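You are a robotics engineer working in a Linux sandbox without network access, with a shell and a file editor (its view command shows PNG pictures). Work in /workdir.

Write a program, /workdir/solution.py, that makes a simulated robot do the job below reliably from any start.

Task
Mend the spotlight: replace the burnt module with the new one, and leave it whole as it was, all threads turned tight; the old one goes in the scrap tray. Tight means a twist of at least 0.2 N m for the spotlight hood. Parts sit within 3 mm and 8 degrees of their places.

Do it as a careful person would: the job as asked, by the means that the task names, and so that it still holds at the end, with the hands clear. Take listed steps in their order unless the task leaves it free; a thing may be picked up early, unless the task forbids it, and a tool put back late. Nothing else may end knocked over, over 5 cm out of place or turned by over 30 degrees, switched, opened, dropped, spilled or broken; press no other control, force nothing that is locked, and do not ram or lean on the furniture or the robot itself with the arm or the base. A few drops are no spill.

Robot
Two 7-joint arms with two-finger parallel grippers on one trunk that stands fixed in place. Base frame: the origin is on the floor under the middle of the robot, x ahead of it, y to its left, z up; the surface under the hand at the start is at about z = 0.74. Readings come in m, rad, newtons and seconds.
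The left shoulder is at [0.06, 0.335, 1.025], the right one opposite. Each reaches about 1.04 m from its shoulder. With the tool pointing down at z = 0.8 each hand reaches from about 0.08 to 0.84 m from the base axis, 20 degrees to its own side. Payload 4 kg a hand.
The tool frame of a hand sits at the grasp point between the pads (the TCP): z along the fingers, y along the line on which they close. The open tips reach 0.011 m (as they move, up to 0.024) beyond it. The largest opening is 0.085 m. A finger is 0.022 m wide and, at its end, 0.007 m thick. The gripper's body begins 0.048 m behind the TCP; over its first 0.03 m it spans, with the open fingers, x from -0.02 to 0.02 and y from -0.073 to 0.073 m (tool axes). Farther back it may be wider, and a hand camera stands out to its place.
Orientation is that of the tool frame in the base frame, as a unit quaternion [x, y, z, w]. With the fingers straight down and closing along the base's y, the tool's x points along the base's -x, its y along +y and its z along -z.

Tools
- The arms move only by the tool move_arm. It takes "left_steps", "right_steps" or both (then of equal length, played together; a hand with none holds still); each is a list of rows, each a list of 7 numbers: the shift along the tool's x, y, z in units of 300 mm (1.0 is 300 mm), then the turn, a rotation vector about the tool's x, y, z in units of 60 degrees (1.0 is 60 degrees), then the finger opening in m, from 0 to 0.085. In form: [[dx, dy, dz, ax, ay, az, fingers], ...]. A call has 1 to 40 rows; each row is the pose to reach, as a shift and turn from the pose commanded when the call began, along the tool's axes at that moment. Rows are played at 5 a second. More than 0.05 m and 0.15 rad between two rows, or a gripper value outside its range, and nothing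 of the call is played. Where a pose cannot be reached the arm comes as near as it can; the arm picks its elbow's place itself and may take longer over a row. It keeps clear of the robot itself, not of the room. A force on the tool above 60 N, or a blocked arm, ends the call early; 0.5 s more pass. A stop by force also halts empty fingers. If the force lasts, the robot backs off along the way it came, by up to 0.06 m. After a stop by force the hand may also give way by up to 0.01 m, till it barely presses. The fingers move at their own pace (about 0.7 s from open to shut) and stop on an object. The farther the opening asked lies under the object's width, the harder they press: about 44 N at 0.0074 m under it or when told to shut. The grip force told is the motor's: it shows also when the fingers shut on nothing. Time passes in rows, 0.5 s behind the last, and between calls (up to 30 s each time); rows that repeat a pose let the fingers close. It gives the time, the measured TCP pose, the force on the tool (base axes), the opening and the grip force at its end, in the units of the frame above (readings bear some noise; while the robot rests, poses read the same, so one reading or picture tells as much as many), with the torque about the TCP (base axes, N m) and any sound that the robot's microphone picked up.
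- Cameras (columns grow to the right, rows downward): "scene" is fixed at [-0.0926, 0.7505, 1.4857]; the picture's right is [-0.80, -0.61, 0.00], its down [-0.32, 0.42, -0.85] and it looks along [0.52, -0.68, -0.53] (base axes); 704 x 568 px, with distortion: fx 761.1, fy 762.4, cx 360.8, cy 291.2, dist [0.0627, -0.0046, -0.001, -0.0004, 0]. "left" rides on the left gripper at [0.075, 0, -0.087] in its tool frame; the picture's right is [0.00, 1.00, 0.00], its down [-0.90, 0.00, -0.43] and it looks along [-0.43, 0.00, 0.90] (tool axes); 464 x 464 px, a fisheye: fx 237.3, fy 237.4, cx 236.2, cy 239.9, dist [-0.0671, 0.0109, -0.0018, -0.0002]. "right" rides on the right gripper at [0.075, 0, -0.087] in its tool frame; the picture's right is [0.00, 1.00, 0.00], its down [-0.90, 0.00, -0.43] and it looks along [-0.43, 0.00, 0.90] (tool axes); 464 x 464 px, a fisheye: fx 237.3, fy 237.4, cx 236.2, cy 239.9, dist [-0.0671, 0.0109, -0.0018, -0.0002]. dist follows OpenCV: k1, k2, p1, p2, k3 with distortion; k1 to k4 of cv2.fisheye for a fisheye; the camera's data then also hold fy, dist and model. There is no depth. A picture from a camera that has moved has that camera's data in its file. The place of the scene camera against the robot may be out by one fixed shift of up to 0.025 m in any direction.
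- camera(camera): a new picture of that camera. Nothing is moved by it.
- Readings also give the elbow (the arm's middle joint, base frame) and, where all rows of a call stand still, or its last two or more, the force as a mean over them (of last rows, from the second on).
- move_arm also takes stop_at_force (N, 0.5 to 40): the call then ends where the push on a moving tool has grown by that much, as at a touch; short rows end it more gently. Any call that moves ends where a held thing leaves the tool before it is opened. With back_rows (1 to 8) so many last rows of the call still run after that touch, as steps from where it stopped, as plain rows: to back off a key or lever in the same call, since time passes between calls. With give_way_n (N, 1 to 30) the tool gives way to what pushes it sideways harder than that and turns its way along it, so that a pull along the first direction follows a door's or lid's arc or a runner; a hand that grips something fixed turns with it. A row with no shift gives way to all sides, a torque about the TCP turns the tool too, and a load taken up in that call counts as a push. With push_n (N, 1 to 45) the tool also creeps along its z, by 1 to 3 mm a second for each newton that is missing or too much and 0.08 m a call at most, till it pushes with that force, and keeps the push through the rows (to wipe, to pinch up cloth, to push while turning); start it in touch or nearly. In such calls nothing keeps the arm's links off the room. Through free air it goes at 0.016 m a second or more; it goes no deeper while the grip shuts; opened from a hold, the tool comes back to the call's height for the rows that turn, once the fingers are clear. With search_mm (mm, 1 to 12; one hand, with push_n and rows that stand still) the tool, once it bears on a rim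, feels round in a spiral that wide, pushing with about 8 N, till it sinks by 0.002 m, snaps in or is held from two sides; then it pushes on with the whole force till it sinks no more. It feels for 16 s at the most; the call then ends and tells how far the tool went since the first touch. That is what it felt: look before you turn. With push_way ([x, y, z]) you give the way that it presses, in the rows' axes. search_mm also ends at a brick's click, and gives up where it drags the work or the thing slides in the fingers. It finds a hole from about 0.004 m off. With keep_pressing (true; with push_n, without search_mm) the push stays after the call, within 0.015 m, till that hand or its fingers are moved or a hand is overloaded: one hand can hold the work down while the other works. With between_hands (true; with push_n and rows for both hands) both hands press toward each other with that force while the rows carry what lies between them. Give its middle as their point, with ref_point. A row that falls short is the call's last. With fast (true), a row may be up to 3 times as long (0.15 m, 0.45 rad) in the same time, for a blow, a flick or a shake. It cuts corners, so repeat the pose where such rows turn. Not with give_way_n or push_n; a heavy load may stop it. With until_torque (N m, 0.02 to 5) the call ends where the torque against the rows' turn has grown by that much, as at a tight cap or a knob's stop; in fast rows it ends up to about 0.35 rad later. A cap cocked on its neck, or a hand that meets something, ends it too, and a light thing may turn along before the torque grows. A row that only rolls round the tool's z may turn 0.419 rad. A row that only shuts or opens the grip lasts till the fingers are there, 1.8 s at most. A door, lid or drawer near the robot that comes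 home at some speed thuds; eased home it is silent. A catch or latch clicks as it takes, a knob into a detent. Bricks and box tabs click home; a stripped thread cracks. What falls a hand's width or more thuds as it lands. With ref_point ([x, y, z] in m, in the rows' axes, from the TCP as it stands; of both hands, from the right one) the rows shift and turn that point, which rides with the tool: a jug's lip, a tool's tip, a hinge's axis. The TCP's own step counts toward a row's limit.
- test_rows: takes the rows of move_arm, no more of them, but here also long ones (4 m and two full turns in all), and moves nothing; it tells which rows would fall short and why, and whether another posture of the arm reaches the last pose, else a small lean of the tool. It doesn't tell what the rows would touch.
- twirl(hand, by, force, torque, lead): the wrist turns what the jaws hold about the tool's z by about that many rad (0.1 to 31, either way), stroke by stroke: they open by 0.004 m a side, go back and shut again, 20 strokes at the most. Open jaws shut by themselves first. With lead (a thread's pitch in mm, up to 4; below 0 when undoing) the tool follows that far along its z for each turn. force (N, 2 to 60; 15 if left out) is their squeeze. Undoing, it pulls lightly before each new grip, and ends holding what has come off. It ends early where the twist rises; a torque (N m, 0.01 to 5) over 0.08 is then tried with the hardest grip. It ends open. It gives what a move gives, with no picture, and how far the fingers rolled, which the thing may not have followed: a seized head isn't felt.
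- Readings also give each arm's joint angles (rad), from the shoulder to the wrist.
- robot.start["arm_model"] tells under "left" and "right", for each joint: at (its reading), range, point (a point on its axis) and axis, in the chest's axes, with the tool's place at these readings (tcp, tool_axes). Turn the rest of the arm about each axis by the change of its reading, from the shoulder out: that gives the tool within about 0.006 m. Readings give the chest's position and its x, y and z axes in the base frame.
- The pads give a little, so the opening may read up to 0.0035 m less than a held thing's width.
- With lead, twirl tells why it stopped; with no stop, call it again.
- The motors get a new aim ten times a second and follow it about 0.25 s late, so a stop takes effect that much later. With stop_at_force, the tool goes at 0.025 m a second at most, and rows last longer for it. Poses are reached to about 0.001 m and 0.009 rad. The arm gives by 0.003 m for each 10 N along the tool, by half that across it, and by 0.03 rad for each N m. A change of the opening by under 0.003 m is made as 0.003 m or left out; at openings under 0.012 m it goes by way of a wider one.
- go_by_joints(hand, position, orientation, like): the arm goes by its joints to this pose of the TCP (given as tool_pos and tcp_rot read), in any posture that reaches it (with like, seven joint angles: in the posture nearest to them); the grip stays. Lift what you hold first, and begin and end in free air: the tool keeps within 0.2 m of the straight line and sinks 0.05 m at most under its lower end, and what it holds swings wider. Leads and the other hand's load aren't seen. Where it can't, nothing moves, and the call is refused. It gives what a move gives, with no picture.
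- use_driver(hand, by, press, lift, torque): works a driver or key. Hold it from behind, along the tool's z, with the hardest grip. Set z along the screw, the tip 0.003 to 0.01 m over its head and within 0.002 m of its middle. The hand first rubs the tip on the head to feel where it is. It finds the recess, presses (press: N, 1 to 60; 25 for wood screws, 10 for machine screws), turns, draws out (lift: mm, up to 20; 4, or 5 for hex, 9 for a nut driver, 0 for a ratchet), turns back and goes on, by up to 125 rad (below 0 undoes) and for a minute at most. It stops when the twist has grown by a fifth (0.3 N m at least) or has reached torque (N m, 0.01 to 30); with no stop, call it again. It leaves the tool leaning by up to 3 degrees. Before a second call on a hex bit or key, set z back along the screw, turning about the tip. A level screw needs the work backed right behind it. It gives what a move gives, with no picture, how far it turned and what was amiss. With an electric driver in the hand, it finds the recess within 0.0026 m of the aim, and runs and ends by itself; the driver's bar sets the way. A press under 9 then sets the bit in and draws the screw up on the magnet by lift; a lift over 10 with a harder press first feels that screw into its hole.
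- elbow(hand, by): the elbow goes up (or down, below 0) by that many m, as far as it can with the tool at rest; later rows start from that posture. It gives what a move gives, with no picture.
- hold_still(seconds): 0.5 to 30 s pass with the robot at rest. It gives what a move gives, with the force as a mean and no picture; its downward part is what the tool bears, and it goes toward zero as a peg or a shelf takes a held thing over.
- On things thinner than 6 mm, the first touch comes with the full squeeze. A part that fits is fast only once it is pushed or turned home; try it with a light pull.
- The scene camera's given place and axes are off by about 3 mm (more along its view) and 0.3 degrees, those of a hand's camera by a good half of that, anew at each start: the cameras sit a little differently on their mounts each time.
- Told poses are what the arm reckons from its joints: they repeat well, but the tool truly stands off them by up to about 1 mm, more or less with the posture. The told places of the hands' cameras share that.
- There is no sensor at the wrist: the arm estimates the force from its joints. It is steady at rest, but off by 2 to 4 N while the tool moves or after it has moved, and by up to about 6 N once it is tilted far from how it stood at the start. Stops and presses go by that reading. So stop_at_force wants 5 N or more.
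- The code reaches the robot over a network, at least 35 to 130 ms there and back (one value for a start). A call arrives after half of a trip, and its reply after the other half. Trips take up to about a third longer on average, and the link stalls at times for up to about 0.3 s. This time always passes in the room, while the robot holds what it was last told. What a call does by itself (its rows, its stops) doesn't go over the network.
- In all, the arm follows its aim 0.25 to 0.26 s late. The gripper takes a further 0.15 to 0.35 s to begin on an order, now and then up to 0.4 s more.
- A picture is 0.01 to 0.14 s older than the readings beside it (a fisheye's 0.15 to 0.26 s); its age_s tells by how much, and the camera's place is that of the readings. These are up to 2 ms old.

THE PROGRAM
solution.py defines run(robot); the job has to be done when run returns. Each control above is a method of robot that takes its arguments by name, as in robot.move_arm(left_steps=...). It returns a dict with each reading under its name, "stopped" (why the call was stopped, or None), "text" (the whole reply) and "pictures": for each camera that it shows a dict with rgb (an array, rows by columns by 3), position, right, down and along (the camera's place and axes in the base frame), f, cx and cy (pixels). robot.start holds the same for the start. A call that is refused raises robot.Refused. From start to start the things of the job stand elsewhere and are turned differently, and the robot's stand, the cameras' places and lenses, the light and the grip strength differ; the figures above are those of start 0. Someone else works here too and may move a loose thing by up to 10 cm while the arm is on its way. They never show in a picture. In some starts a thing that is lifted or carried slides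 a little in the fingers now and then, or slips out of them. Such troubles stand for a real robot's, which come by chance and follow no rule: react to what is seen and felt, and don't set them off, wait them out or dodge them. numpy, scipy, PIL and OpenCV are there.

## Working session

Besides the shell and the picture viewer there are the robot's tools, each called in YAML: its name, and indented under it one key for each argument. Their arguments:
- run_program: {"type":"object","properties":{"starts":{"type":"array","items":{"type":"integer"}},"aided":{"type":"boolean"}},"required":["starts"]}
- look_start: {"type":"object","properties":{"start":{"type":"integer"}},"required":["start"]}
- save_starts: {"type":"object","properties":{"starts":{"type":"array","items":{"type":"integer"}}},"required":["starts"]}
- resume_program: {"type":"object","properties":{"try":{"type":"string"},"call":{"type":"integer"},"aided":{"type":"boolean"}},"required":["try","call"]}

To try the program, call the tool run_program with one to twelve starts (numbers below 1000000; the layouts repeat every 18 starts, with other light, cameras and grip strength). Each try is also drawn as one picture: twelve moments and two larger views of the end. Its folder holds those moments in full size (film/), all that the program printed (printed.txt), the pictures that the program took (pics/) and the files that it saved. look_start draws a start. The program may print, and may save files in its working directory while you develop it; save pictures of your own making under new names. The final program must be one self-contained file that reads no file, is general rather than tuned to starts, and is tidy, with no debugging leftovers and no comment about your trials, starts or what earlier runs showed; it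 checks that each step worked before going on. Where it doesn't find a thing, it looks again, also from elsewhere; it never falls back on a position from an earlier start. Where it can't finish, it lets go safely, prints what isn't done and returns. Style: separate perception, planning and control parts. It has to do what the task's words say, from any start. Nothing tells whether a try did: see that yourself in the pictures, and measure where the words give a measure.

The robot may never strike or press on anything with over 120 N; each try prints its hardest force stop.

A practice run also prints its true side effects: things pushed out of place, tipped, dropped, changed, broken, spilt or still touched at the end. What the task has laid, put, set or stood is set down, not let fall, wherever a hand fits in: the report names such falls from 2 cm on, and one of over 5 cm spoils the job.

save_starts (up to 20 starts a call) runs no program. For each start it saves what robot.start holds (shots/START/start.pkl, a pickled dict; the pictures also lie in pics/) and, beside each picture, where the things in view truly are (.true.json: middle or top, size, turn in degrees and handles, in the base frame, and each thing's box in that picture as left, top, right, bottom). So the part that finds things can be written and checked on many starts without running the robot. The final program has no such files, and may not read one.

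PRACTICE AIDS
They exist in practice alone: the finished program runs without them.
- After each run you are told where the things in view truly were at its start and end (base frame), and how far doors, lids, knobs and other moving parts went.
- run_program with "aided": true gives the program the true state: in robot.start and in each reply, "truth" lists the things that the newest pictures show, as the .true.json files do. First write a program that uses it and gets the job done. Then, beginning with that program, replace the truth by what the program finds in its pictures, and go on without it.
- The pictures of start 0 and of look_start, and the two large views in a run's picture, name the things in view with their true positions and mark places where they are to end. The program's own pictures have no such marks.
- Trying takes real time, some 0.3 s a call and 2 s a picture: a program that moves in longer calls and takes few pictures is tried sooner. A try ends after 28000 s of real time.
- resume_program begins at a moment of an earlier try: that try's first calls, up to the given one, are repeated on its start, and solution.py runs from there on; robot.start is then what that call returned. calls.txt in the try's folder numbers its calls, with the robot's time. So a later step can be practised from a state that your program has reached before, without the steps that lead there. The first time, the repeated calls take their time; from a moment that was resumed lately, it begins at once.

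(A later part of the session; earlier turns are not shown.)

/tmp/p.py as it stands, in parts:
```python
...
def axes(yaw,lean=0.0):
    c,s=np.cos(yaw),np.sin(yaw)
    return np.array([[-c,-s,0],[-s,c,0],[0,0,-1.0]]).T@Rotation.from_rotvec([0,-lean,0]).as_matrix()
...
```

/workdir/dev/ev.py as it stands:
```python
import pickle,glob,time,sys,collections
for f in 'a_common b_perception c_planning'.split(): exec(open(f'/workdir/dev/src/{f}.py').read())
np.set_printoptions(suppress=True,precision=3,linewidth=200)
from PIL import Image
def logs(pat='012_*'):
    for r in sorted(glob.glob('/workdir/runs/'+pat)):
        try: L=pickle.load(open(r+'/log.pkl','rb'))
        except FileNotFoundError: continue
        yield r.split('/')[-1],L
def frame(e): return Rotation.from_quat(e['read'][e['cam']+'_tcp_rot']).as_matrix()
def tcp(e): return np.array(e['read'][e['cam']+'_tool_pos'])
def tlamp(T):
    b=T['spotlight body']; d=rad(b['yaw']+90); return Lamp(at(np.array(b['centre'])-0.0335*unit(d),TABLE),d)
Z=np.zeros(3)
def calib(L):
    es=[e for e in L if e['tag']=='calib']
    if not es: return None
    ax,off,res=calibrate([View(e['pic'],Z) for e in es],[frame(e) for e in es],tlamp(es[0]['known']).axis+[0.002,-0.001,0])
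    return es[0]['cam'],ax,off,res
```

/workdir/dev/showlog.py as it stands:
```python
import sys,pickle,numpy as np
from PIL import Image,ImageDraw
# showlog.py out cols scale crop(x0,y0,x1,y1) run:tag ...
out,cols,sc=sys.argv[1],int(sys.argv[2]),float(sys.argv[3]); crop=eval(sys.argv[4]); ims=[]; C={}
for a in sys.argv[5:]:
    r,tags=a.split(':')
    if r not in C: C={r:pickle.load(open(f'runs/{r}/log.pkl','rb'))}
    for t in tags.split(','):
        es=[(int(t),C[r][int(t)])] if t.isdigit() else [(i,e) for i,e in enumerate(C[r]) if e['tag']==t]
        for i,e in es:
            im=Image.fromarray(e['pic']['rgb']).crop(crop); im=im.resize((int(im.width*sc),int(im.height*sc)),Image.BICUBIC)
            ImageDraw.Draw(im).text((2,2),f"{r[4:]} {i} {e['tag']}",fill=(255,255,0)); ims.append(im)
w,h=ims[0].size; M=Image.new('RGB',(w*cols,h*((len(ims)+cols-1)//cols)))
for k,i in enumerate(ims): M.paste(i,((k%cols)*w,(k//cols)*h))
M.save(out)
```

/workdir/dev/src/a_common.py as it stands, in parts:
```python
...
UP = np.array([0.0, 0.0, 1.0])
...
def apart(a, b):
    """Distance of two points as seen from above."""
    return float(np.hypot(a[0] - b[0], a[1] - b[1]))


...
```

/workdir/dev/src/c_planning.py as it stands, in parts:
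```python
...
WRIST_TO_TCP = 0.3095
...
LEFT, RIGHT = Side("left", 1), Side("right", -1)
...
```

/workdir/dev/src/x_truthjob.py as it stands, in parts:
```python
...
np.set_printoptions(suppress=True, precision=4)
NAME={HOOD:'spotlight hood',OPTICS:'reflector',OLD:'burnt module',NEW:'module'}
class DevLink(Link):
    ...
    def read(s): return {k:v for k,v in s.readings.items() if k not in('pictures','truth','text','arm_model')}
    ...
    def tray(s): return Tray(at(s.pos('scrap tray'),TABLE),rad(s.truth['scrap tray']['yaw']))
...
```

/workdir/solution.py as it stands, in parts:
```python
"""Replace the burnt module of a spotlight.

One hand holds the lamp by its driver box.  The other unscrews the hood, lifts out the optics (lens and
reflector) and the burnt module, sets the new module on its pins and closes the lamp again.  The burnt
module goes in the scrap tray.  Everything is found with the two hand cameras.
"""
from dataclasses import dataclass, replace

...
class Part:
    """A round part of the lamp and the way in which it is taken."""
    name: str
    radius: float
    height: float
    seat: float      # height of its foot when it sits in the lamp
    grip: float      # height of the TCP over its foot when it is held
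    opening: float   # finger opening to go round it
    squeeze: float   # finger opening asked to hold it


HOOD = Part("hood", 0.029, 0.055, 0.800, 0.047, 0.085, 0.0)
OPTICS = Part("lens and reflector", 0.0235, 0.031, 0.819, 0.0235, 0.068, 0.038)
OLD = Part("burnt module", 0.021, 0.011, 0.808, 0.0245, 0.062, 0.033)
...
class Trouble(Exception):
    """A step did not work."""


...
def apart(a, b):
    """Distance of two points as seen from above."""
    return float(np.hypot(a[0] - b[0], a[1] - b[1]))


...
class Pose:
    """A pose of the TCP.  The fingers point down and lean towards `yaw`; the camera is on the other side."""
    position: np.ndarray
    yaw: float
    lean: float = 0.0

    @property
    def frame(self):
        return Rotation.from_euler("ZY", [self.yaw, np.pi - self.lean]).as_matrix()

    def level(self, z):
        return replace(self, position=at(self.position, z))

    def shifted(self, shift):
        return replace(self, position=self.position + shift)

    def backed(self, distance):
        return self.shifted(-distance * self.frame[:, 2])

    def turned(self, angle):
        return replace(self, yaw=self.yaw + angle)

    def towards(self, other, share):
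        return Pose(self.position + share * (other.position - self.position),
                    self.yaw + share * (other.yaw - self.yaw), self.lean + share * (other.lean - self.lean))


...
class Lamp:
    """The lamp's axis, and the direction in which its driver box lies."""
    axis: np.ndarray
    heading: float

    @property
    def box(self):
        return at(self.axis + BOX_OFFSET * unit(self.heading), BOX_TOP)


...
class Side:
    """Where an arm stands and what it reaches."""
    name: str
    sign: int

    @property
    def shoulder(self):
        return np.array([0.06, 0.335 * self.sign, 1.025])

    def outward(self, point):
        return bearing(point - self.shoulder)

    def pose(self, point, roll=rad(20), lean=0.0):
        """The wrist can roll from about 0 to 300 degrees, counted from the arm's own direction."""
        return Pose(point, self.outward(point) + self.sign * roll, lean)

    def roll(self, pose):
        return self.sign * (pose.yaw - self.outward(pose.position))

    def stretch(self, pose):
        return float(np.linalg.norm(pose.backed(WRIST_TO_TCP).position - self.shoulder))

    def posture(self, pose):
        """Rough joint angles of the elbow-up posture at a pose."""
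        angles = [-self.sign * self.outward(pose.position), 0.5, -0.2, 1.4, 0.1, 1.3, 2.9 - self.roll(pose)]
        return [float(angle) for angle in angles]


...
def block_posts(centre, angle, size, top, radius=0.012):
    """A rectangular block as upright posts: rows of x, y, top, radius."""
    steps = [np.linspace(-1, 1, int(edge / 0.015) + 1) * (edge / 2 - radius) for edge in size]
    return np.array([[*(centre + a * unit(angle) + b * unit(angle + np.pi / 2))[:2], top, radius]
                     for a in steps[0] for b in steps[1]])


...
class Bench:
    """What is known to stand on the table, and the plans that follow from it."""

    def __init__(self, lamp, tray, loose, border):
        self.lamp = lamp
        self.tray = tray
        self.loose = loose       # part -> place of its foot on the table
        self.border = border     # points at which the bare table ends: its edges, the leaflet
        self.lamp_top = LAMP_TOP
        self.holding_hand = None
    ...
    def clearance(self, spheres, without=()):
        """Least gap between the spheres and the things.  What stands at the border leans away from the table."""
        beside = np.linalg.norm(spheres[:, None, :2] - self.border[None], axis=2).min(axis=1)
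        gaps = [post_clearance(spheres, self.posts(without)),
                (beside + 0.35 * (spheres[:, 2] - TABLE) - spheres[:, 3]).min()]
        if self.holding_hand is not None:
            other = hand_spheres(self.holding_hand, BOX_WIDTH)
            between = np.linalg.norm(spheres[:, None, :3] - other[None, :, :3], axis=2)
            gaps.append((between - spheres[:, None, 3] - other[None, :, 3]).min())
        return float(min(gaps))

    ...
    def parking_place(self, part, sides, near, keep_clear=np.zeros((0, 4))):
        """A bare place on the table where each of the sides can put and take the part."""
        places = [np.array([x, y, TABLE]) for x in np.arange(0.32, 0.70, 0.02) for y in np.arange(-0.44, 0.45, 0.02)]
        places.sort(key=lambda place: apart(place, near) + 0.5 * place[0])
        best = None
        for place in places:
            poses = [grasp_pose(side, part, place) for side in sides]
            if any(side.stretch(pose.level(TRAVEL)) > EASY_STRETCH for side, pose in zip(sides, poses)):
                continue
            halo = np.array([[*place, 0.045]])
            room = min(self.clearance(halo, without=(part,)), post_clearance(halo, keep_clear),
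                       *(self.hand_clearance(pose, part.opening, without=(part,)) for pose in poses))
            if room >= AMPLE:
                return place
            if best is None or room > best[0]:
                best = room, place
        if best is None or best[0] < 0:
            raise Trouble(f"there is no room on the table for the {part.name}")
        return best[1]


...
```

```bash
cd /workdir; cat > /tmp/t3.py <<'E'
exec(open('/workdir/dev/ev.py').read())
for r,L in logs():
    if len(L)<10: continue
    cam,ax,off,res=calib(L); print(r,ax); h='left' if cam=='right' else 'right'
    for e in L:
        if e['tag'] in('lamp','calib','hood0','optics_look','old_look','new_over','new_done','optics_done','hood_done'):
            T=e['truth']; R=e['read']
            print('  %-12s'%e['tag'],R[h+'_tool_pos'],R[h+'_wrist_force'],[(n[-6:],t['centre'],t['yaw'],t['tilt']) for n,t in T.items() if apart(t['centre'],ax)<0.04 and t['centre'][2]<0.85 and n!='reflector'])
E
python3 /tmp/t3.py | head -60
```

```text
012_start0 [ 0.539 -0.062  0.74 ]
  lamp         [0.36, 0.3302, 0.9801] [0.5, -1.1, 0.3] [('t body', [0.549, -0.03, 0.777], -18.0, 0), ('t lens', [0.538, -0.062, 0.844], -18.0, 0), ('t hood', [0.538, -0.062, 0.827], -18.0, 0)]
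  calib        [0.5196, 0.0256, 0.7705] [-3.0, 0.1, -0.8] [('t body', [0.549, -0.03, 0.777], -18.0, 0), ('t lens', [0.538, -0.062, 0.844], -18.0, 0), ('t hood', [0.538, -0.062, 0.827], -18.0, 0)]
  calib        [0.5201, 0.0261, 0.7705] [-3.2, 0.7, 0.1] [('t body', [0.549, -0.03, 0.777], -18.0, 0), ('t lens', [0.539, -0.061, 0.844], -18.0, 0), ('t hood', [0.539, -0.061, 0.827], -18.0, 0)]
  calib        [0.5201, 0.0261, 0.7705] [-2.1, -1.1, 1.3] [('t body', [0.549, -0.03, 0.778], -18.0, 0), ('t lens', [0.539, -0.062, 0.844], -18.0, 0), ('t hood', [0.539, -0.061, 0.828], -18.0, 0)]
  hood0        [0.5199, 0.0254, 0.7705] [-2.1, 1.4, -0.4] [('t body', [0.549, -0.03, 0.778], -18.0, 0), ('t lens', [0.538, -0.062, 0.844], -18.0, 0), ('t hood', [0.539, -0.062, 0.84], -16.0, 0)]
  optics_look  [0.5197, 0.0255, 0.7705] [-2.0, 1.2, -1.0] [('t body', [0.549, -0.03, 0.778], -18.0, 0), ('t lens', [0.538, -0.062, 0.844], -18.0, 0)]
  old_look     [0.5197, 0.0255, 0.7704] [-1.8, 0.9, -0.7] [('t body', [0.549, -0.03, 0.778], -18.0, 0), ('module', [0.538, -0.062, 0.815], -18.0, 0)]
  new_over     [0.5193, 0.0256, 0.7703] [-1.7, 0.6, -0.1] [('t body', [0.548, -0.03, 0.778], -18.0, 0)]
  new_done     [0.5189, 0.0257, 0.77] [-2.2, 0.3, 1.5] [('t body', [0.548, -0.03, 0.778], -18.0, 0), ('module', [0.538, -0.062, 0.815], -18.0, 0)]
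  optics_done  [0.519, 0.0258, 0.7698] [-1.4, 0.6, 0.9] [('t body', [0.548, -0.03, 0.778], -18.0, 0), ('module', [0.538, -0.062, 0.815], -18.0, 0), ('t lens', [0.538, -0.062, 0.844], -8.0, 0)]
  hood_done    [0.5234, 0.0262, 0.7694] [-2.4, 2.1, 1.3] [('t body', [0.546, -0.032, 0.778], -24.0, 0), ('module', [0.534, -0.063, 0.815], -23.0, 0), ('t lens', [0.535, -0.063, 0.844], -13.0, 0), ('t hood', [0.533, -0.063, 0.828], -21.0, 0)]
012_start13 [ 0.478 -0.003  0.74 ]
  lamp         [0.3597, -0.3297, 0.9805] [1.3, -1.2, -0.5] [('t body', [0.499, -0.029, 0.777], -142.0, 0), ('t lens', [0.478, -0.003, 0.844], -142.0, 0), ('t hood', [0.478, -0.003, 0.827], -142.0, 0)]
  calib        [0.491, -0.0919, 0.7708] [-1.0, 0.0, 0.6] [('t body', [0.499, -0.029, 0.777], -142.0, 0), ('t lens', [0.478, -0.003, 0.844], -142.0, 0), ('t hood', [0.478, -0.003, 0.827], -142.0, 0)]
  calib        [0.491, -0.0919, 0.7708] [-0.8, -0.9, 1.4] [('t body', [0.499, -0.03, 0.778], -142.0, 0), ('t lens', [0.478, -0.004, 0.844], -142.0, 0), ('t hood', [0.478, -0.003, 0.828], -142.0, 0)]
  calib        [0.4909, -0.0919, 0.7708] [-0.4, -0.4, 0.6] [('t body', [0.499, -0.029, 0.778], -142.0, 0), ('t lens', [0.478, -0.004, 0.844], -142.0, 0), ('t hood', [0.478, -0.003, 0.827], -142.0, 0)]
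  hood0        [0.491, -0.091, 0.7705] [-1.4, 0.1, -3.8] [('t body', [0.498, -0.028, 0.778], -142.0, 0), ('t lens', [0.477, -0.002, 0.844], -142.0, 0), ('t hood', [0.478, -0.003, 0.84], -22.0, 0)]
  optics_look  [0.491, -0.0911, 0.7704] [-1.0, -0.4, 0.9] [('t body', [0.498, -0.028, 0.777], -142.0, 0), ('t lens', [0.477, -0.003, 0.844], -142.0, 0)]
  old_look     [0.4909, -0.0911, 0.7705] [-1.0, 0.0, 0.8] [('t body', [0.498, -0.028, 0.777], -142.0, 0), ('module', [0.477, -0.002, 0.815], -142.0, 0)]
  new_over     [0.4908, -0.0913, 0.7703] [-1.5, -1.9, 0.7] [('t body', [0.498, -0.029, 0.778], -142.0, 0)]
  new_done     [0.4905, -0.0917, 0.7701] [-0.1, -0.9, -0.7] [('t body', [0.498, -0.029, 0.778], -142.0, 0), ('module', [0.477, -0.004, 0.815], 38.0, 0)]
  optics_done  [0.4904, -0.0919, 0.7699] [-1.4, -0.1, 3.0] [('t body', [0.498, -0.029, 0.778], -142.0, 0), ('module', [0.477, -0.003, 0.815], 38.0, 0), ('t lens', [0.477, -0.003, 0.844], 159.0, 0)]
  hood_done    [0.4863, -0.0929, 0.7694] [0.0, -2.3, 0.8] [('t body', [0.499, -0.032, 0.778], -147.0, 0), ('t hood', [0.48, -0.004, 0.828], -36.0, 0)]
012_start17 [ 0.603 -0.026  0.74 ]
  lamp         [0.3599, -0.3297, 0.9802] [-0.5, 0.2, 1.9] [('t body', [0.609, -0.06, 0.777], -168.0, 0), ('t lens', [0.602, -0.027, 0.844], -168.0, 0), ('t hood', [0.602, -0.027, 0.827], -168.0, 0)]
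  calib        [0.5741, -0.1132, 0.7706] [2.7, -1.5, 0.5] [('t body', [0.609, -0.059, 0.777], -168.0, 0), ('t lens', [0.602, -0.027, 0.844], -168.0, 0), ('t hood', [0.602, -0.027, 0.827], -168.0, 0)]
  calib        [0.5741, -0.1132, 0.7706] [3.0, -1.5, 1.3] [('t body', [0.609, -0.059, 0.778], -168.0, 0), ('t lens', [0.602, -0.027, 0.844], -168.0, 0), ('t hood', [0.602, -0.027, 0.827], -168.0, 0)]
  calib        [0.5741, -0.1132, 0.7706] [3.0, -1.0, 0.4] [('t body', [0.609, -0.059, 0.777], -168.0, 0), ('t lens', [0.602, -0.027, 0.844], -168.0, 0), ('t hood', [0.602, -0.027, 0.827], -168.0, 0)]
  hood0        [0.5747, -0.1117, 0.7705] [0.4, -0.7, -0.4] [('t body', [0.609, -0.058, 0.778], -168.0, 0), ('t lens', [0.602, -0.025, 0.844], -168.0, 0), ('t hood', [0.602, -0.026, 0.841], -48.0, 1)]
  optics_look  [0.5746, -0.1118, 0.7704] [0.6, -0.7, 3.7] [('t body', [0.609, -0.058, 0.778], -168.0, 0), ('t lens', [0.602, -0.025, 0.844], -168.0, 0)]
  old_look     [0.5744, -0.1119, 0.7703] [2.5, -0.1, 1.6] [('t body', [0.609, -0.058, 0.778], -168.0, 0), ('module', [0.602, -0.025, 0.815], -168.0, 0)]
  new_over     [0.5747, -0.1121, 0.7696] [1.0, -0.5, 1.7] [('t body', [0.609, -0.058, 0.778], -168.0, 0)]
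  new_done     [0.5746, -0.1123, 0.7695] [0.7, -0.2, 3.4] [('t body', [0.609, -0.059, 0.778], -168.0, 0), ('module', [0.602, -0.026, 0.815], -168.0, 0)]
012_start3 [ 0.6   -0.225  0.74 ]
  lamp         [0.3598, 0.33, 0.9806] [1.3, -0.7, 0.6] [('t body', [0.621, -0.199, 0.777], -39.0, 0), ('t lens', [0.6, -0.225, 0.844], -39.0, 0), ('t hood', [0.6, -0.225, 0.827], -39.0, 0)]
  calib        [0.6147, -0.1363, 0.7723] [1.0, -1.4, 1.7] [('t body', [0.621, -0.198, 0.777], -39.0, 0), ('t lens', [0.6, -0.224, 0.844], -39.0, 0), ('t hood', [0.6, -0.224, 0.827], -39.0, 0)]
  calib        [0.6149, -0.1363, 0.7721] [1.1, -2.9, 1.0] [('t body', [0.621, -0.198, 0.778], -39.0, 0), ('t lens', [0.6, -0.225, 0.844], -39.0, 0), ('t hood', [0.6, -0.225, 0.828], -39.0, 0)]
  calib        [0.6148, -0.1363, 0.7722] [-0.6, -3.9, 0.7] [('t body', [0.621, -0.198, 0.778], -39.0, 0), ('t lens', [0.6, -0.225, 0.844], -39.0, 0), ('t hood', [0.6, -0.224, 0.828], -39.0, 0)]
  hood0        [0.615, -0.1372, 0.7727] [3.0, -2.0, -4.1] [('t body', [0.621, -0.199, 0.778], -39.0, 0), ('t lens', [0.6, -0.226, 0.844], -39.0, 0), ('t hood', [0.601, -0.225, 0.84], 80.0, 1)]
  optics_look  [0.6151, -0.137, 0.7724] [3.4, -3.1, -0.7] [('t body', [0.621, -0.199, 0.778], -39.0, 0), ('t lens', [0.6, -0.226, 0.844], -39.0, 0)]
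  old_look     [0.615, -0.1369, 0.7723] [2.1, -2.0, -0.2] [('t body', [0.621, -0.199, 0.778], -39.0, 0), ('module', [0.6, -0.226, 0.815], -39.0, 0)]
  new_over     [0.6148, -0.1368, 0.7715] [1.1, -1.5, -0.3] [('t body', [0.621, -0.199, 0.778], -39.0, 0)]
  new_done     [0.6146, -0.1368, 0.7715] [2.4, -3.4, -1.3] [('t body', [0.621, -0.199, 0.778], -39.0, 0), ('module', [0.6, -0.224, 0.815], -39.0, 0)]
  optics_done  [0.615, -0.1368, 0.7709] [-0.2, -1.9, 2.7] [('t body', [0.62, -0.198, 0.778], -39.0, 0), ('module', [0.6, -0.224, 0.815], -39.0, 0), ('t lens', [0.6, -0.225, 0.844], -39.0, 0)]
012_start6 [ 0.644 -0.104  0.74 ]
  lamp         [0.3601, 0.3301, 0.9802] [1.8, -0.8, 0.2] [('t body', [0.665, -0.078, 0.777], -39.0, 0), ('t lens', [0.644, -0.104, 0.844], -39.0, 0), ('t hood', [0.644, -0.104, 0.827], -39.0, 0)]
  calib        [0.6581, -0.0158, 0.7716] [-2.0, 0.0, 1.2] [('t body', [0.666, -0.078, 0.778], -39.0, 0), ('t lens', [0.645, -0.104, 0.844], -39.0, 0), ('t hood', [0.645, -0.104, 0.828], -39.0, 0)]
  calib        [0.6581, -0.0159, 0.7717] [-1.6, 0.1, 1.2] [('t body', [0.666, -0.078, 0.778], -39.0, 0), ('t lens', [0.645, -0.104, 0.844], -39.0, 0), ('t hood', [0.645, -0.104, 0.827], -39.0, 0)]
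  calib        [0.6582, -0.0159, 0.7716] [-1.8, 0.2, 0.9] [('t body', [0.666, -0.078, 0.777], -39.0, 0), ('t lens', [0.645, -0.104, 0.844], -39.0, 0), ('t hood', [0.645, -0.104, 0.827], -39.0, 0)]
  hood0        [0.6591, -0.0164, 0.7727] [0.9, -0.3, -4.7] [('t body', [0.667, -0.079, 0.778], -39.0, 0), ('t lens', [0.646, -0.105, 0.844], -39.0, 0), ('t hood', [0.646, -0.105, 0.84], 81.0, 1)]
  optics_look  [0.6591, -0.0162, 0.7723] [0.4, -0.4, -1.2] [('t body', [0.667, -0.079, 0.778], -39.0, 0), ('t lens', [0.646, -0.105, 0.844], -39.0, 0)]
  old_look     [0.6591, -0.0163, 0.7718] [-1.1, -0.4, 0.0] [('t body', [0.667, -0.079, 0.778], -39.0, 0), ('module', [0.646, -0.105, 0.815], -39.0, 0)]
  new_over     [0.6589, -0.0162, 0.7714] [-0.3, 0.5, -2.1] [('t body', [0.666, -0.078, 0.778], -39.0, 0)]
  new_done     [0.659, -0.0162, 0.7712] [-2.0, 1.0, 1.2] [('t body', [0.666, -0.078, 0.778], -39.0, 0), ('module', [0.645, -0.104, 0.815], -39.0, 0)]
  optics_done  [0.6591, -0.0159, 0.7702] [1.0, -0.7, -0.3] [('t body', [0.666, -0.078, 0.777], -39.0, 0), ('module', [0.645, -0.103, 0.815], -39.0, 0), ('t lens', [0.645, -0.103, 0.844], -19.0, 0)]
  hood_done    [0.6626, -0.0162, 0.7684] [-1.3, -0.3, 1.4] [('t body', [0.664, -0.078, 0.778], -44.0, 0), ('module', [0.641, -0.101, 0.815], -44.0, 0), ('t lens', [0.64, -0.1, 0.844], -23.0, 0), ('t hood', [0.641, -0.102, 0.827], -96.0, 0)]
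012_start7 [0.516 0.015 0.74 ]
  lamp         [0.3598, -0.3296, 0.9802] [0.2, -1.0, 0.4] [('t body', [0.538, -0.011, 0.777], -141.0, 0), ('t lens', [0.517, 0.015, 0.844], -141.0, 0), ('t hood', [0.517, 0.015, 0.827], -141.0, 0)]
  calib        [0.5308, -0.0735, 0.77] [-0.6, -1.2, 3.8] [('t body', [0.538, -0.011, 0.777], -141.0, 0), ('t lens', [0.517, 0.015, 0.844], -141.0, 0), ('t hood', [0.517, 0.015, 0.827], -141.0, 0)]
```

```bash
cd /workdir; df -h . | tail -1; grep -h turned runs/012_*/printed.txt; cat runs/012_start0/pics/010_right.json; cat > /tmp/t4.py <<'E'
exec(open('/workdir/dev/ev.py').read())
for r,L in logs():
    if len(L)<10: continue
    e=[e for e in L if e['tag']=='calib'][0]; R=e['read']
    for s in(LEFT,RIGHT):
        F=Rotation.from_quat(R[s.name+'_tcp_rot']).as_matrix(); w=np.array(R[s.name+'_tool_pos'])-F[:,2]*WRIST_TO_TCP
        sp=w-s.shoulder; d=np.linalg.norm(sp); al=(d*d+.42**2-.314**2)/2/d
        print(r,s.name,'wrist',w,'elbow',np.array(R[s.name+'_elbow']),'model',s.shoulder+al*sp/d+np.sqrt(max(.42**2-al**2,0))*UP)
E
python3 /tmp/t4.py; python3 dev/showlog.py /tmp/a.png 4 0.8 "(0,0,464,464)" 012_start0:tray,tray_low 012_start6:tray 012_start7:tray 012_start8:tray,tray_put 012_start13:lost
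```

```text
/dev/vda        252G  1.9G   80G   3% /
35 turned [-52. -52.] 0.1 rel 0.0 0.0
364 turned [-12. -13.] 0.04 rel 111.0 112.0
42 turned [-78. -78.] 0.03 rel 0.0 0.0
40 turned [51. 51.] -0.07 rel 0.0 0.0
373 turned [-19. -17.] -0.11 rel -52.0 -52.0
37 turned [-51. -51.] 0.07 rel 0.0 0.0
379 turned [-36. -37.] -0.1 rel 110.0 110.0
{"position": [0.612, -0.0472, 0.9977], "right": [0.1923, -0.9813, -0.0038], "down": [-0.8867, -0.1755, 0.4277], "along": [-0.4204, -0.079, -0.9039], "f": 237.3, "cx": 236.2, "cy": 239.9, "fy": 237.4, "dist": [-0.0671, 0.0109, -0.0018, -0.0002], "model": "fisheye", "age_s": 0.195}012_start0 left wrist [0.35  0.081 1.024] elbow [0.333 0.196 1.316] model [0.281 0.141 1.324]
012_start0 right wrist [ 0.539 -0.063  1.214] elbow [ 0.232 -0.038  1.274] model [ 0.354 -0.168  1.361]
012_start13 left wrist [ 0.478 -0.002  1.215] elbow [ 0.165 -0.011  1.247] model [0.319 0.126 1.37 ]
012_start13 right wrist [ 0.352 -0.201  1.025] elbow [ 0.296 -0.165  1.332] model [ 0.316 -0.218  1.336]
012_start17 left wrist [ 0.603 -0.027  1.215] elbow [0.301 0.059 1.238] model [0.377 0.124 1.273]
012_start17 right wrist [ 0.401 -0.151  1.024] elbow [ 0.251 -0.06   1.285] model [ 0.319 -0.195  1.324]
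012_start3 left wrist [ 0.476 -0.024  1.025] elbow [0.344 0.132 1.264] model [0.321 0.109 1.264]
012_start3 right wrist [ 0.599 -0.225  1.215] elbow [ 0.342 -0.052  1.167] model [ 0.391 -0.268  1.362]
012_start6 left wrist [0.519 0.096 1.024] elbow [0.379 0.222 1.277] model [0.356 0.181 1.279]
012_start6 right wrist [ 0.644 -0.103  1.214] elbow [ 0.335 -0.055  1.186] model [ 0.405 -0.198  1.299]
012_start7 left wrist [0.516 0.014 1.214] elbow [ 0.203 -0.013  1.223] model [0.339 0.139 1.356]
012_start7 right wrist [ 0.393 -0.186  1.023] elbow [ 0.314 -0.186  1.328] model [ 0.324 -0.217  1.328]
012_start8 left wrist [0.565 0.013 1.214] elbow [0.272 0.089 1.297] model [0.362 0.142 1.325]
012_start8 right wrist [ 0.38  -0.134  1.024] elbow [ 0.225 -0.039  1.281] model [ 0.307 -0.18   1.326]
```

View /tmp/a.png

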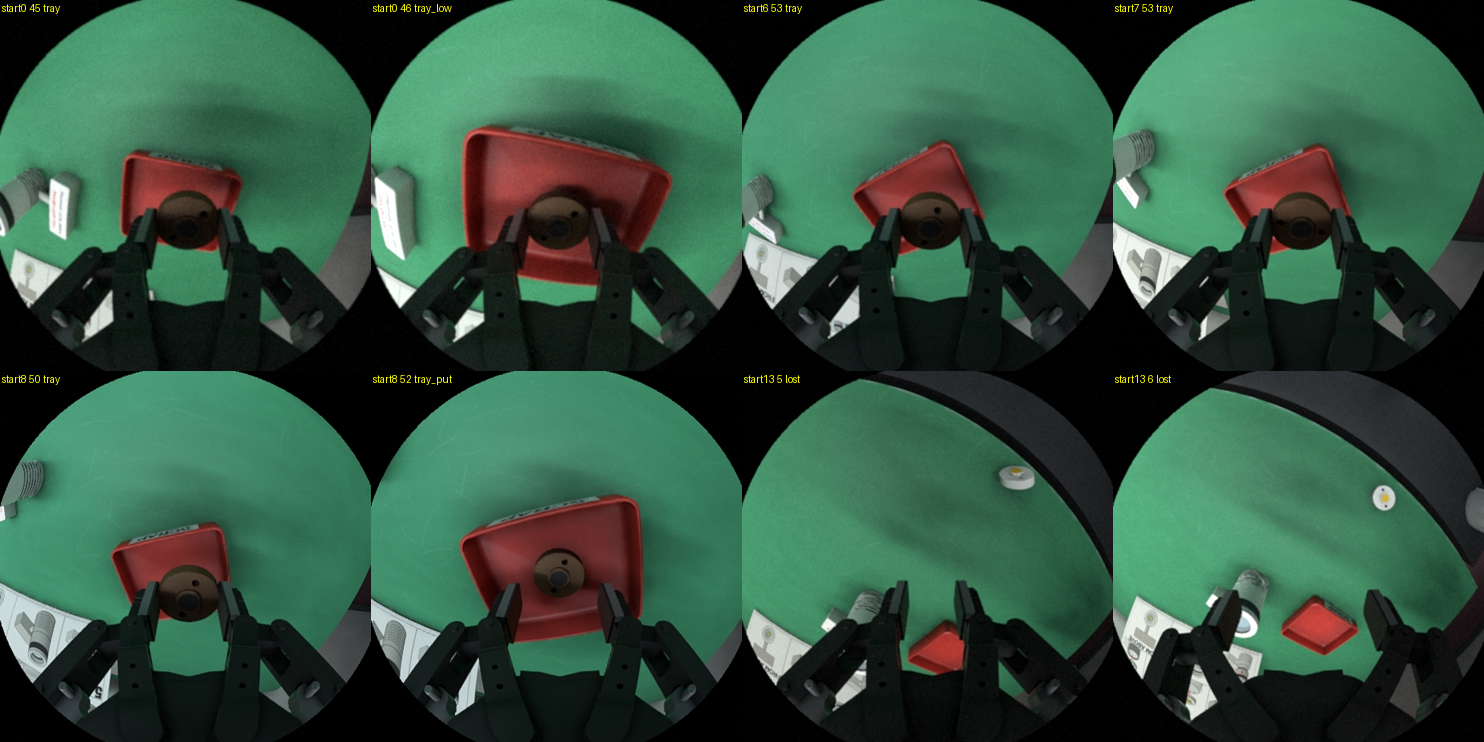

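```bash
cd /workdir; mkdir -p dev/old; cp dev/src/*.py dev/old/; cat > dev/src/a_common.py <<'E'
"""Replace the burnt module of a spotlight.

One hand holds the lamp by its driver box.  The other unscrews the hood, lifts out the optics (lens and
reflector) and the burnt module, sets the new module on its pins and closes the lamp again.  The burnt
module goes in the scrap tray.  Everything is found with the two hand cameras.  The lamp is inspected after
each step, and the next step follows from what is seen.
"""
import time
from dataclasses import dataclass, replace

import cv2
import numpy as np
from scipy import ndimage
from scipy.spatial.transform import Rotation

# ======================================================================================================
# Geometry (metres, radians, base frame)
# ======================================================================================================

rad = np.radians
UP = np.array([0.0, 0.0, 1.0])
TABLE = 0.74


@dataclass(frozen=True)
class Part:
    """A round part of the lamp and the way in which it is taken."""
    name: str
    radius: float
    height: float
    seat: float             # height of its foot when it sits in the lamp
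    grip: float = 0.0228    # height of the TCP over its foot when it is held
    opening: float = 0.062  # finger opening to go round it
    squeeze: float = 0.033  # finger opening asked to hold it

    @property
    def top(self):
        return self.seat + self.height


BODY = Part("lamp body", 0.029, 0.075, TABLE)
OLD = Part("burnt module", 0.021, 0.014, 0.808)
NEW = Part("new module", 0.021, 0.014, 0.808)
OPTICS = Part("lens and reflector", 0.0235, 0.031, 0.819, 0.0235, 0.068, 0.038)
HOOD = Part("hood", 0.029, 0.055, 0.800, 0.040, 0.085, 0.0)

PITCH, THREAD_LENGTH = 0.002, 0.006
PIN_OFFSET = 0.0139
BOX_OFFSET, BOX_LENGTH, BOX_WIDTH, BOX_TOP = 0.078, 0.100, 0.036, 0.773
TRAY_SIZE, TRAY_RIM, TRAY_FLOOR = (0.13, 0.11), 0.772, 0.744


class Trouble(Exception):
    """A step did not work."""


def unit(angle):
    return np.array([np.cos(angle), np.sin(angle), 0.0])


def bearing(vector):
    return float(np.arctan2(vector[1], vector[0]))


def wrap(angle, period=2 * np.pi):
    return (angle + period / 2) % period - period / 2


def at(point, z):
    return np.array([point[0], point[1], z])


def apart(a, b):
    """Distance of two points as seen from above."""
    return float(np.hypot(a[0] - b[0], a[1] - b[1]))


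@dataclass(frozen=True)
class Pose:
    """A pose of the TCP.  The fingers point down and lean towards `yaw`; the camera is on the other side."""
    position: np.ndarray
    yaw: float
    lean: float = 0.0

    @property
    def frame(self):
        return Rotation.from_euler("ZY", [self.yaw, np.pi - self.lean]).as_matrix()

    def level(self, z):
        return replace(self, position=at(self.position, z))

    def shifted(self, shift):
        return replace(self, position=self.position + shift)

    def backed(self, distance):
        return self.shifted(-distance * self.frame[:, 2])

    def turned(self, angle):
        return replace(self, yaw=self.yaw + angle)

    def towards(self, other, share):
        return Pose(self.position + share * (other.position - self.position),
                    self.yaw + share * (other.yaw - self.yaw), self.lean + share * (other.lean - self.lean))


@dataclass(frozen=True)
class Lamp:
    """The lamp's axis, and the direction in which its driver box lies."""
    axis: np.ndarray
    heading: float

    @property
    def box(self):
        return at(self.axis + BOX_OFFSET * unit(self.heading), BOX_TOP)

    @property
    def pins(self):
        """Direction of the line through the two pins that carry the module."""
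        return self.heading + np.pi / 2


@dataclass(frozen=True)
class Tray:
    centre: np.ndarray
    angle: float

    def contains(self, point):
        along = [(point - self.centre) @ unit(self.angle + turn) for turn in (0, np.pi / 2)]
        return bool(np.all(np.abs(along) < np.array(TRAY_SIZE) / 2))

E
cat > dev/src/b_perception.py <<'E'

# ======================================================================================================
# Perception
# ======================================================================================================

TABLE_HUE = np.array([-0.67, -0.29])    # log(red / green) and log(blue / green) of the table top
WORKSPACE = np.array([0.57, 0.0, TABLE]), 0.58    # middle and half width of the square that is searched
FOUND = 0.55    # least match, from 0 to 1, at which a thing counts as seen


def ramp(value, zero, one):
    return np.clip((value - zero) / (one - zero), 0, 1)


def circle(radius, height, angles):
    return np.stack([radius * np.cos(angles), radius * np.sin(angles), np.full(len(angles), height)], axis=-1)


def lattice(*ranges):
    return np.stack(np.meshgrid(*ranges, indexing="ij"), axis=-1).reshape(-1, len(ranges))


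def around(half, step):
    count = round(half / step)
    return np.arange(-count, count + 1) * step


class View:
    """A fisheye picture, its camera, and how well each pixel matches each of the colours on the bench."""

    def __init__(self, picture, tool_frame, camera_offset):
        self.tool_frame = tool_frame
        self.told_position = np.array(picture["position"])
        self.correct(camera_offset)
        self.axes = np.array([picture["right"], picture["down"], picture["along"]])
        self.focal = np.array([picture["f"], picture["fy"]])
        self.centre = np.array([picture["cx"], picture["cy"]])
        self.distortion = picture["dist"]

        image = cv2.GaussianBlur(picture["rgb"].astype(np.float32), (0, 0), 0.8) + 6
        hue = np.log(image[..., [0, 2]] / image[..., [1]])
        greenish = (hue[..., 0] < -0.3) & (hue[..., 1] < -0.08) & (image[..., 1] > 50)
        level = 145.0
        if greenish.mean() > 0.02:
            hue += np.clip(TABLE_HUE - np.median(hue[greenish], axis=0), -0.1, 0.1).astype(np.float32) / 2
            level = np.median(image[..., 1][greenish])
        red, blue, light = hue[..., 0], hue[..., 1], image.max(axis=2) / np.float32(level)
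        self.layers = {
            "table": ramp(red, -0.25, -0.42) * ramp(light, 0.15, 0.28),
            "plain": ramp(np.abs(red + 0.04), 0.26, 0.14) * ramp(blue, -0.22, -0.12) * ramp(light, 0.22, 0.36),
            "dark": ramp(light, 0.4, 0.25),
            "yellow": ramp(blue, -0.08, -0.25) * ramp(red, -0.15, -0.03) * ramp(red, 0.4, 0.25),
            "brown": ramp(red, 0.04, 0.12) * ramp(red, 0.65, 0.45) * ramp(blue, -0.04, -0.12),
            "red": ramp(red, 0.4, 0.6),
            "lens": ramp(blue - red, 0.07, 0.14) * ramp(blue, -0.04, 0.01) * ramp(light, 0.8, 1.1),
            "light": np.log(image[..., 2] + 20),
            "edges": np.dstack([np.sqrt(image.mean(axis=2)) / 10, red * ramp(light, 0.1, 0.4),
                                blue * ramp(light, 0.1, 0.4) / 2]),
        }
        self.layers["ground"] = np.maximum(self.layers["table"], self.layers["red"])

    def correct(self, camera_offset):
        self.position = self.told_position + self.tool_frame @ camera_offset

    def project(self, points):
        local = (points - self.position) @ self.axes.T
        radius = np.hypot(local[..., 0], local[..., 1]) + 1e-12
        angle = np.arctan2(radius, local[..., 2])
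        bent = angle * np.polyval([*self.distortion[::-1], 1], angle ** 2)
        return local[..., :2] * (bent / radius)[..., None] * self.focal + self.centre

    def sample(self, layer, points):
        """Values of a layer at an array of rows by columns of points.  "not" before its name inverts it."""
        if layer.startswith("not "):
            return 1 - self.sample(layer[4:], points)
        pixels = self.project(points).astype(np.float32)
        return cv2.remap(self.layers[layer].astype(np.float32), pixels, None, cv2.INTER_LINEAR)

    def contrast(self, outside, inside):
        """How much of an edge there is between pairs of points, from 0 to 1."""
        return np.tanh(np.linalg.norm(self.sample("edges", outside) - self.sample("edges", inside), axis=-1) / 0.3)


class Plan:
    """A square grid on the bench, onto which pictures are laid out as seen from above."""

    def __init__(self, middle, half, step):
        self.step = step
        steps = around(half, step)
        self.points = (lattice(steps, steps, [0.0]) + at(middle, 0.0)).reshape(len(steps), len(steps), 3)

    def layer(self, view, name, z):
        return view.sample(name, self.points + z * UP)

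    def ring_mean(self, values, inner, outer):
        steps = around(outer + self.step, self.step)
        distance = np.hypot(steps[:, None], steps[None])
        kernel = ramp(distance, outer + self.step / 2, outer - self.step / 2)
        if inner:
            kernel *= ramp(distance, inner - self.step / 2, inner + self.step / 2)
        return cv2.filter2D(values, -1, (kernel / kernel.sum()).astype(np.float32))

    def peak(self, values, margin=0.0):
        """The place and the value of the greatest of the values that lies no nearer than `margin` to the edge."""
        inner = (slice(round(margin / self.step), len(values) - round(margin / self.step)),) * 2
        index = np.unravel_index(np.argmax(values[inner]), values[inner].shape)
        return self.points[inner][index], float(values[inner][index])


# What a part looks like from above: rings of (colour, height over its foot, radii, share that is enough).
LOOKS = {
    BODY: [("plain", 0.068, 0, 0.021, 0.9), ("not plain", 0.068, 0.032, 0.038, 0.4)],
    OLD: [("brown", 0.011, 0.010, 0.019, 0.85), ("not brown", 0.011, 0.024, 0.029, 0.9)],
    NEW: [("yellow", 0.014, 0, 0.0055, 0.9), ("plain", 0.011, 0.011, 0.019, 0.85)],
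    OPTICS: [("lens", 0.027, 0, 0.019, 0.9), ("not lens", 0.027, 0.026, 0.031, 0.9)],
    HOOD: [("plain", 0.055, 0.0215, 0.0275, 1.0), ("not plain", 0.055, 0.010, 0.018, 0.7)],
}
SHUT_LOOKS = [("plain", 0.055, 0.0215, 0.0275, 1.0), ("not lens", 0.055, 0.023, 0.0275, 0.8),
              ("lens", 0.048, 0, 0.014, 0.9)]    # the hood with the lens in it

# The circular edges of a part: (radius, height over its foot, half of the arc that shows on the camera's side).
WHOLE, NEAR = np.pi, 1.0
MODULE_RIMS = [(0.0208, 0.011, WHOLE), (0.0068, 0.014, WHOLE), (0.0208, 0.0, NEAR)]
RIMS = {
    BODY: [(0.0243, 0.068, WHOLE)],
    OLD: MODULE_RIMS,
    NEW: MODULE_RIMS,
    OPTICS: [(0.0235, 0.031, WHOLE)],
    HOOD: [(0.029, 0.055, WHOLE), (0.020, 0.055, WHOLE)],
}


def spot(views, looks, middle, half, hidden=0.0):
    """The place of a foot near `middle` that best matches the looks, and how well it does, from 0 to 1.
    `hidden`, from 0 to 1, is how far a match in the best view alone is enough."""
    plan = Plan(middle, half + 0.045, 0.002 if half > 0.05 else 0.001)
    scores = []
    for view in views:
        score = 1.0
        for colour, height, inner, outer, enough in looks:
            share = plan.ring_mean(plan.layer(view, colour, middle[2] + height), inner, outer)
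            score = score * (0.9 * np.minimum(1, share / enough) + 0.1 * share)
        scores.append(score)
    place, score = plan.peak(hidden * np.max(scores, axis=0) + (1 - hidden) * np.mean(scores, axis=0), 0.045)
    return at(place, middle[2]), score


def rim_strength(view, part, feet, blur):
    """How much of an edge lies on the rims of a part, for each of several places of its foot."""
    facing = bearing(view.position - feet.mean(axis=0))
    outside, inside = (np.vstack([circle(radius + side * blur, height, facing + around(arc, 0.015 / np.sqrt(radius)))
                                  for radius, height, arc in RIMS[part]]) for side in (1, -1))
    return view.contrast(feet[:, None] + outside, feet[:, None] + inside).mean(axis=1)


def fit_rims(views, part, foot, sideways=0.004, upwards=0.0):
    """Refine the place of a part's foot by its rims."""
    towards_cameras = np.mean([view.position for view in views], axis=0) - foot - RIMS[part][0][1] * UP
    directions = np.array([[1, 0, 0], [0, 1, 0], towards_cameras / towards_cameras[2]])
    for step, blur in ((0.0008, 0.001), (0.0003, 0.0007), (0.0001, 0.0006)):
        feet = foot + lattice(around(sideways, step), around(sideways, step), around(upwards, 2 * step)) @ directions
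        foot = feet[np.argmax(sum(rim_strength(view, part, feet, blur) for view in views))]
        sideways, upwards = 1.2 * step, 3 * step * (upwards > 0)
    return foot


def find_loose(views, part, middle, half):
    """The foot of a part that stands on the table or in the tray near `middle`, or None."""
    looks = LOOKS[part] + [("ground", 0.0, part.radius + 0.008, part.radius + 0.016, 0.35)]
    foot, score = spot(views, looks, middle, half, hidden=0.7)
    return foot if score > FOUND else None


def find_in_lamp(views, part, axis, half, hidden=0.0):
    """The foot of a part that is on top of the lamp near `axis`, or None."""
    foot, score = spot(views, SHUT_LOOKS if part is HOOD else LOOKS[part], at(axis, part.seat), half, hidden)
    return foot if score > FOUND else None


def find_top(views, axis):
    """The uppermost part of the lamp at `axis` and the place of its foot, or None."""
    for part in (HOOD, OPTICS, NEW, OLD, BODY):
        foot = find_in_lamp(views, part, axis, 0.012)
        if foot is not None:
            return part, fit_rims(views, part, foot + 0.003 * UP * (part is not BODY), 0.003, 0.008 * (part is not BODY))
    return None


def find_slide(view, part, foot):
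    """Where the foot of a held part is that may have slid down in the fingers."""
    feet = foot - np.arange(-0.002, 0.02, 0.0002)[:, None] * UP
    return feet[np.argmax(rim_strength(view, part, feet, 0.0006))]


def find_holes(view, foot):
    """Direction of the line through the two holes of a module."""
    angles = np.arange(360) * rad(1)
    points = np.array([foot + circle(PIN_OFFSET + shift, 0.011, angles) for shift in (-0.001, 0, 0.001)])
    light = view.sample("light", points).mean(axis=0)
    depth = ndimage.grey_closing(light, size=45, mode="wrap") - light
    folded = ndimage.gaussian_filter1d(np.sqrt(depth.reshape(2, -1) + 0.01).sum(axis=0), 3, mode="wrap")
    near = np.argmax(folded) + np.arange(-12, 13)
    weights = np.maximum(folded[near % 180] - (folded.max() + np.median(folded)) / 2, 1e-9)
    return float(rad(near @ weights / weights.sum()))


def find_heading(views, axis):
    """The direction from the lamp's axis to its driver box, or None."""
    def top(headings, across, along):
        local = lattice(across, along) + [BOX_OFFSET, 0]
        turned = (local[:, 0] + 1j * local[:, 1]) * np.exp(1j * headings[:, None])
        return at(axis, BOX_TOP) + np.stack([turned.real, turned.imag, np.zeros(turned.shape)], axis=-1)

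    def edges(view, headings):
        along, across, both = around(0.045, 0.005), around(0.012, 0.004), np.array([-1, 1])
        sides = [np.hstack([top(headings, both * (BOX_WIDTH / 2 + gap), along),
                            top(headings, across, both * (BOX_LENGTH / 2 + gap))]) for gap in (0.001, -0.001)]
        return view.contrast(*sides).mean(axis=1)

    headings = rad(np.arange(-180, 180, 1.0))
    points = top(headings, around(0.015, 0.005), around(0.047, 0.005))
    shows = np.mean([(view.sample("plain", points) - 2 * view.sample("table", points)).mean(axis=1)
                     for view in views], axis=0)
    headings = headings[np.argmax(shows)] + rad(around(10, 0.25))
    strength = np.mean([edges(view, headings) for view in views], axis=0)
    return float(headings[np.argmax(strength)]) if shows.max() > 0.3 else None


def find_lamp(views):
    """The shut lamp, anywhere on the table, or None."""
    looks = SHUT_LOOKS + [("table", TABLE - HOOD.seat, 0.036, 0.044, 0.35), ("not table", -0.03, 0, 0.025, 0.8)]
    foot, score = spot(views, looks, at(WORKSPACE[0], HOOD.seat), WORKSPACE[1], hidden=0.7)
    heading = find_heading(views[:2], foot) if score > FOUND else None
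    return None if heading is None else Lamp(at(foot, TABLE), heading)


def find_tray(views, middle, half):
    """The tray near `middle`, or None.  What a hand hides of it counts neither for nor against a place."""
    plan = Plan(middle, half + 0.09, 0.003)
    evidence = np.mean([plan.layer(view, "red", TRAY_RIM) - plan.layer(view, "table", TRAY_RIM) for view in views],
                       axis=0)
    steps = around(0.09, plan.step)
    best = -np.inf, None
    for angle in rad(np.arange(0, 180, 3)):
        along = lattice(steps, steps, [0.0]) @ np.array([unit(angle), unit(angle + np.pi / 2)]).T
        kernel = ramp(np.max(np.abs(along) - np.array(TRAY_SIZE) / 2, axis=1), 0.0015, -0.0015).reshape(len(steps), -1)
        place, score = plan.peak(cv2.filter2D(evidence, -1, (kernel / kernel.sum()).astype(np.float32)), 0.09)
        if score > best[0]:
            best = score, Tray(at(place, TABLE), float(angle))
    return best[1] if best[0] > 0.3 else None


def map_table(views, posts):
    """Points of bare table, and points on the outline of what stands on it besides the known posts."""
    plan = Plan(*WORKSPACE, 0.005)
    bare = np.any([plan.layer(view, "table", TABLE) > 0.5 for view in views], axis=0)
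    known, taken = np.zeros_like(bare), np.zeros_like(bare)
    for view in views:
        hidden = np.zeros(bare.shape, np.uint8)
        for x, y, top, radius in posts:
            scale = (view.position[2] - TABLE) / (view.position[2] - top)
            ends = np.array([[x, y], view.position[:2] + scale * ([x, y] - view.position[:2])])
            first, last = np.round((ends - plan.points[0, 0, :2]) / plan.step).astype(int)[:, ::-1].tolist()
            cv2.line(hidden, first, last, 1, int(2 * (scale * radius + 0.014) / plan.step))
        known |= hidden > 0
        taken |= (plan.layer(view, "plain", TABLE) > 0.5) & (hidden == 0)
    taken = ndimage.binary_closing(ndimage.binary_opening(taken & ~bare, np.ones((3, 3))), np.ones((5, 5)))
    outline = taken & ~ndimage.binary_erosion(taken)
    inside = ndimage.distance_transform_edt(ndimage.binary_closing(bare | known & ~taken)) * plan.step > 0.04
    return at(plan.points[::3, ::3][inside[::3, ::3]].T, np.full(inside[::3, ::3].sum(), TABLE)).T, plan.points[outline][::2, :2]


def calibrate(views, axis):
    """From views of the shut hood at several wrist rolls: how far the camera stands off its told place, in
    tool axes, and how far the views disagree."""
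    feet = [fit_rims([view], HOOD, at(axis, HOOD.seat), 0.006, 0.006) for view in views]
    z = np.median([foot[2] for foot in feet])
    seen = np.array([fit_rims([view], HOOD, at(foot, z), 0.005) for view, foot in zip(views, feet)])
    terms = np.vstack([np.hstack([np.eye(3)[:, :2], -view.tool_frame]) for view in views])
    measured = (seen - HOOD.seat * UP).ravel()
    solution = np.linalg.lstsq(terms, measured, rcond=None)[0]
    return solution[2:], float(np.abs(terms @ solution - measured).max())

E
python3 - <<'E'
p='/workdir/dev/src/b_perception.py'; s=open(p).read()
s=s.replace('''    return at(plan.points[::3, ::3][inside[::3, ::3]].T, np.full(inside[::3, ::3].sum(), TABLE)).T, plan.points[outline][::2, :2]
''','''    return plan.points[::3, ::3][inside[::3, ::3]] + TABLE * UP, plan.points[outline][::2, :2]
''')
s=s.replace('''            return part, fit_rims(views, part, foot + 0.003 * UP * (part is not BODY), 0.003, 0.008 * (part is not BODY))
''','''            upwards = 0.0 if part is BODY else 0.008
            return part, fit_rims(views, part, foot + upwards / 2 * UP, 0.003, upwards)
''')
open(p,'w').write(s)
E
cat > dev/src/c_planning.py <<'E'

# ======================================================================================================
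# Planning
# ======================================================================================================

UPPER_ARM, FOREARM, WRIST_TO_TCP = 0.42, 0.314, 0.3095
FULL_STRETCH = 0.724    # shoulder to wrist, with the elbow still a little bent
EASY_STRETCH = 0.70
TRAVEL = 0.905          # TCP height at which an empty hand passes over everything
AMPLE = 0.025           # more clearance than this is no better
HEADROOM = 0.02         # kept under a carried part, which may slide in the fingers
HOLD_LEAN = rad(35)
HOLD_OPENING = 0.056
ROLLS = rad(10), rad(300)      # the wrist's range
STROKE = rad(170), rad(290)    # wrist rolls between which the camera keeps away from the holding hand


@dataclass(frozen=True)
class Side:
    """Where an arm stands and what it reaches."""
    name: str
    sign: int

    @property
    def shoulder(self):
        return np.array([0.06, 0.335 * self.sign, 1.025])

    def outward(self, point):
        return bearing(point - self.shoulder)

    def pose(self, point, roll=rad(20), lean=0.0):
        """The wrist's roll is counted from the arm's own direction."""
        return Pose(point, self.outward(point) + self.sign * roll, lean)

    def roll(self, pose):
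        return self.sign * (pose.yaw - self.outward(pose.position))

    def stretch(self, pose):
        return float(np.linalg.norm(pose.backed(WRIST_TO_TCP).position - self.shoulder))

    def posture(self, pose):
        """Rough joint angles of the elbow-up posture at a pose."""
        angles = [-self.sign * self.outward(pose.position), 0.5, -0.2, 1.4, 0.1, 1.3, 2.9 - self.roll(pose)]
        return [float(angle) for angle in angles]

    def spheres(self, pose, opening):
        """The hand and the forearm as spheres: rows of x, y, z, radius."""
        fingers = np.array([[0, opening / 2 + 0.006, 0.008, 0.013], [0, opening / 2 + 0.016, -0.025, 0.017],
                            [0, 0.053, -0.065, 0.023]])
        hand = np.vstack([fingers, fingers * [1, -1, 1, 1], [0.078, 0, -0.095, 0.033], [0, 0, -0.10, 0.045],
                          [0, 0, -0.17, 0.05], [0, 0, -0.24, 0.055], [0, 0, -WRIST_TO_TCP, 0.06]])
        hand[:, :3] = pose.position + hand[:, :3] @ pose.frame.T
        wrist = hand[-1, :3]
        stretch = np.linalg.norm(wrist - self.shoulder)
        along = (stretch ** 2 + UPPER_ARM ** 2 - FOREARM ** 2) / (2 * stretch)
        elbow = (self.shoulder + along / stretch * (wrist - self.shoulder)
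                 + np.sqrt(max(0.0, UPPER_ARM ** 2 - along ** 2)) * UP)
        return np.vstack([hand, [[*point, 0.06] for point in np.linspace(wrist, elbow, 6)[1:]]])

    def grasp(self, part, foot, roll=rad(20), lean=0.0):
        """The pose at which the pads lie on a part's sides."""
        pose = self.pose(foot + part.grip * UP, roll, lean)
        return pose.shifted(-min(part.grip - part.height / 2, 0.02) * np.tan(lean) * unit(pose.yaw))

    def hold(self, lamp):
        """The pose at which the hand holds the near end of the driver box, leaning away from the lamp."""
        yaw = wrap(lamp.heading - self.sign * np.pi / 2)
        return Pose(at(lamp.box - 0.045 * unit(yaw), 0.77), yaw, HOLD_LEAN)


LEFT, RIGHT = Side("left", 1), Side("right", -1)
OTHER = {LEFT: RIGHT, RIGHT: LEFT}


def block_posts(centre, angle, size, top, radius=0.012):
    """A rectangular block as upright posts: rows of x, y, top, radius."""
    steps = [np.linspace(-1, 1, int(edge / 0.015) + 1) * (edge / 2 - radius) for edge in size]
    return at(centre, top) @ np.eye(3, 4) + lattice(*steps, [radius]) @ np.array(
        [[*unit(angle), 0], [*unit(angle + np.pi / 2), 0], [0, 0, 0, 1]])


def box_posts(lamp):
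    return block_posts(lamp.box, lamp.heading, (BOX_WIDTH, BOX_LENGTH), BOX_TOP)


def gaps_beside(spheres, posts):
    return np.linalg.norm(spheres[:, None, :2] - posts[None, :, :2], axis=2) - posts[None, :, 3]


@dataclass
class Bench:
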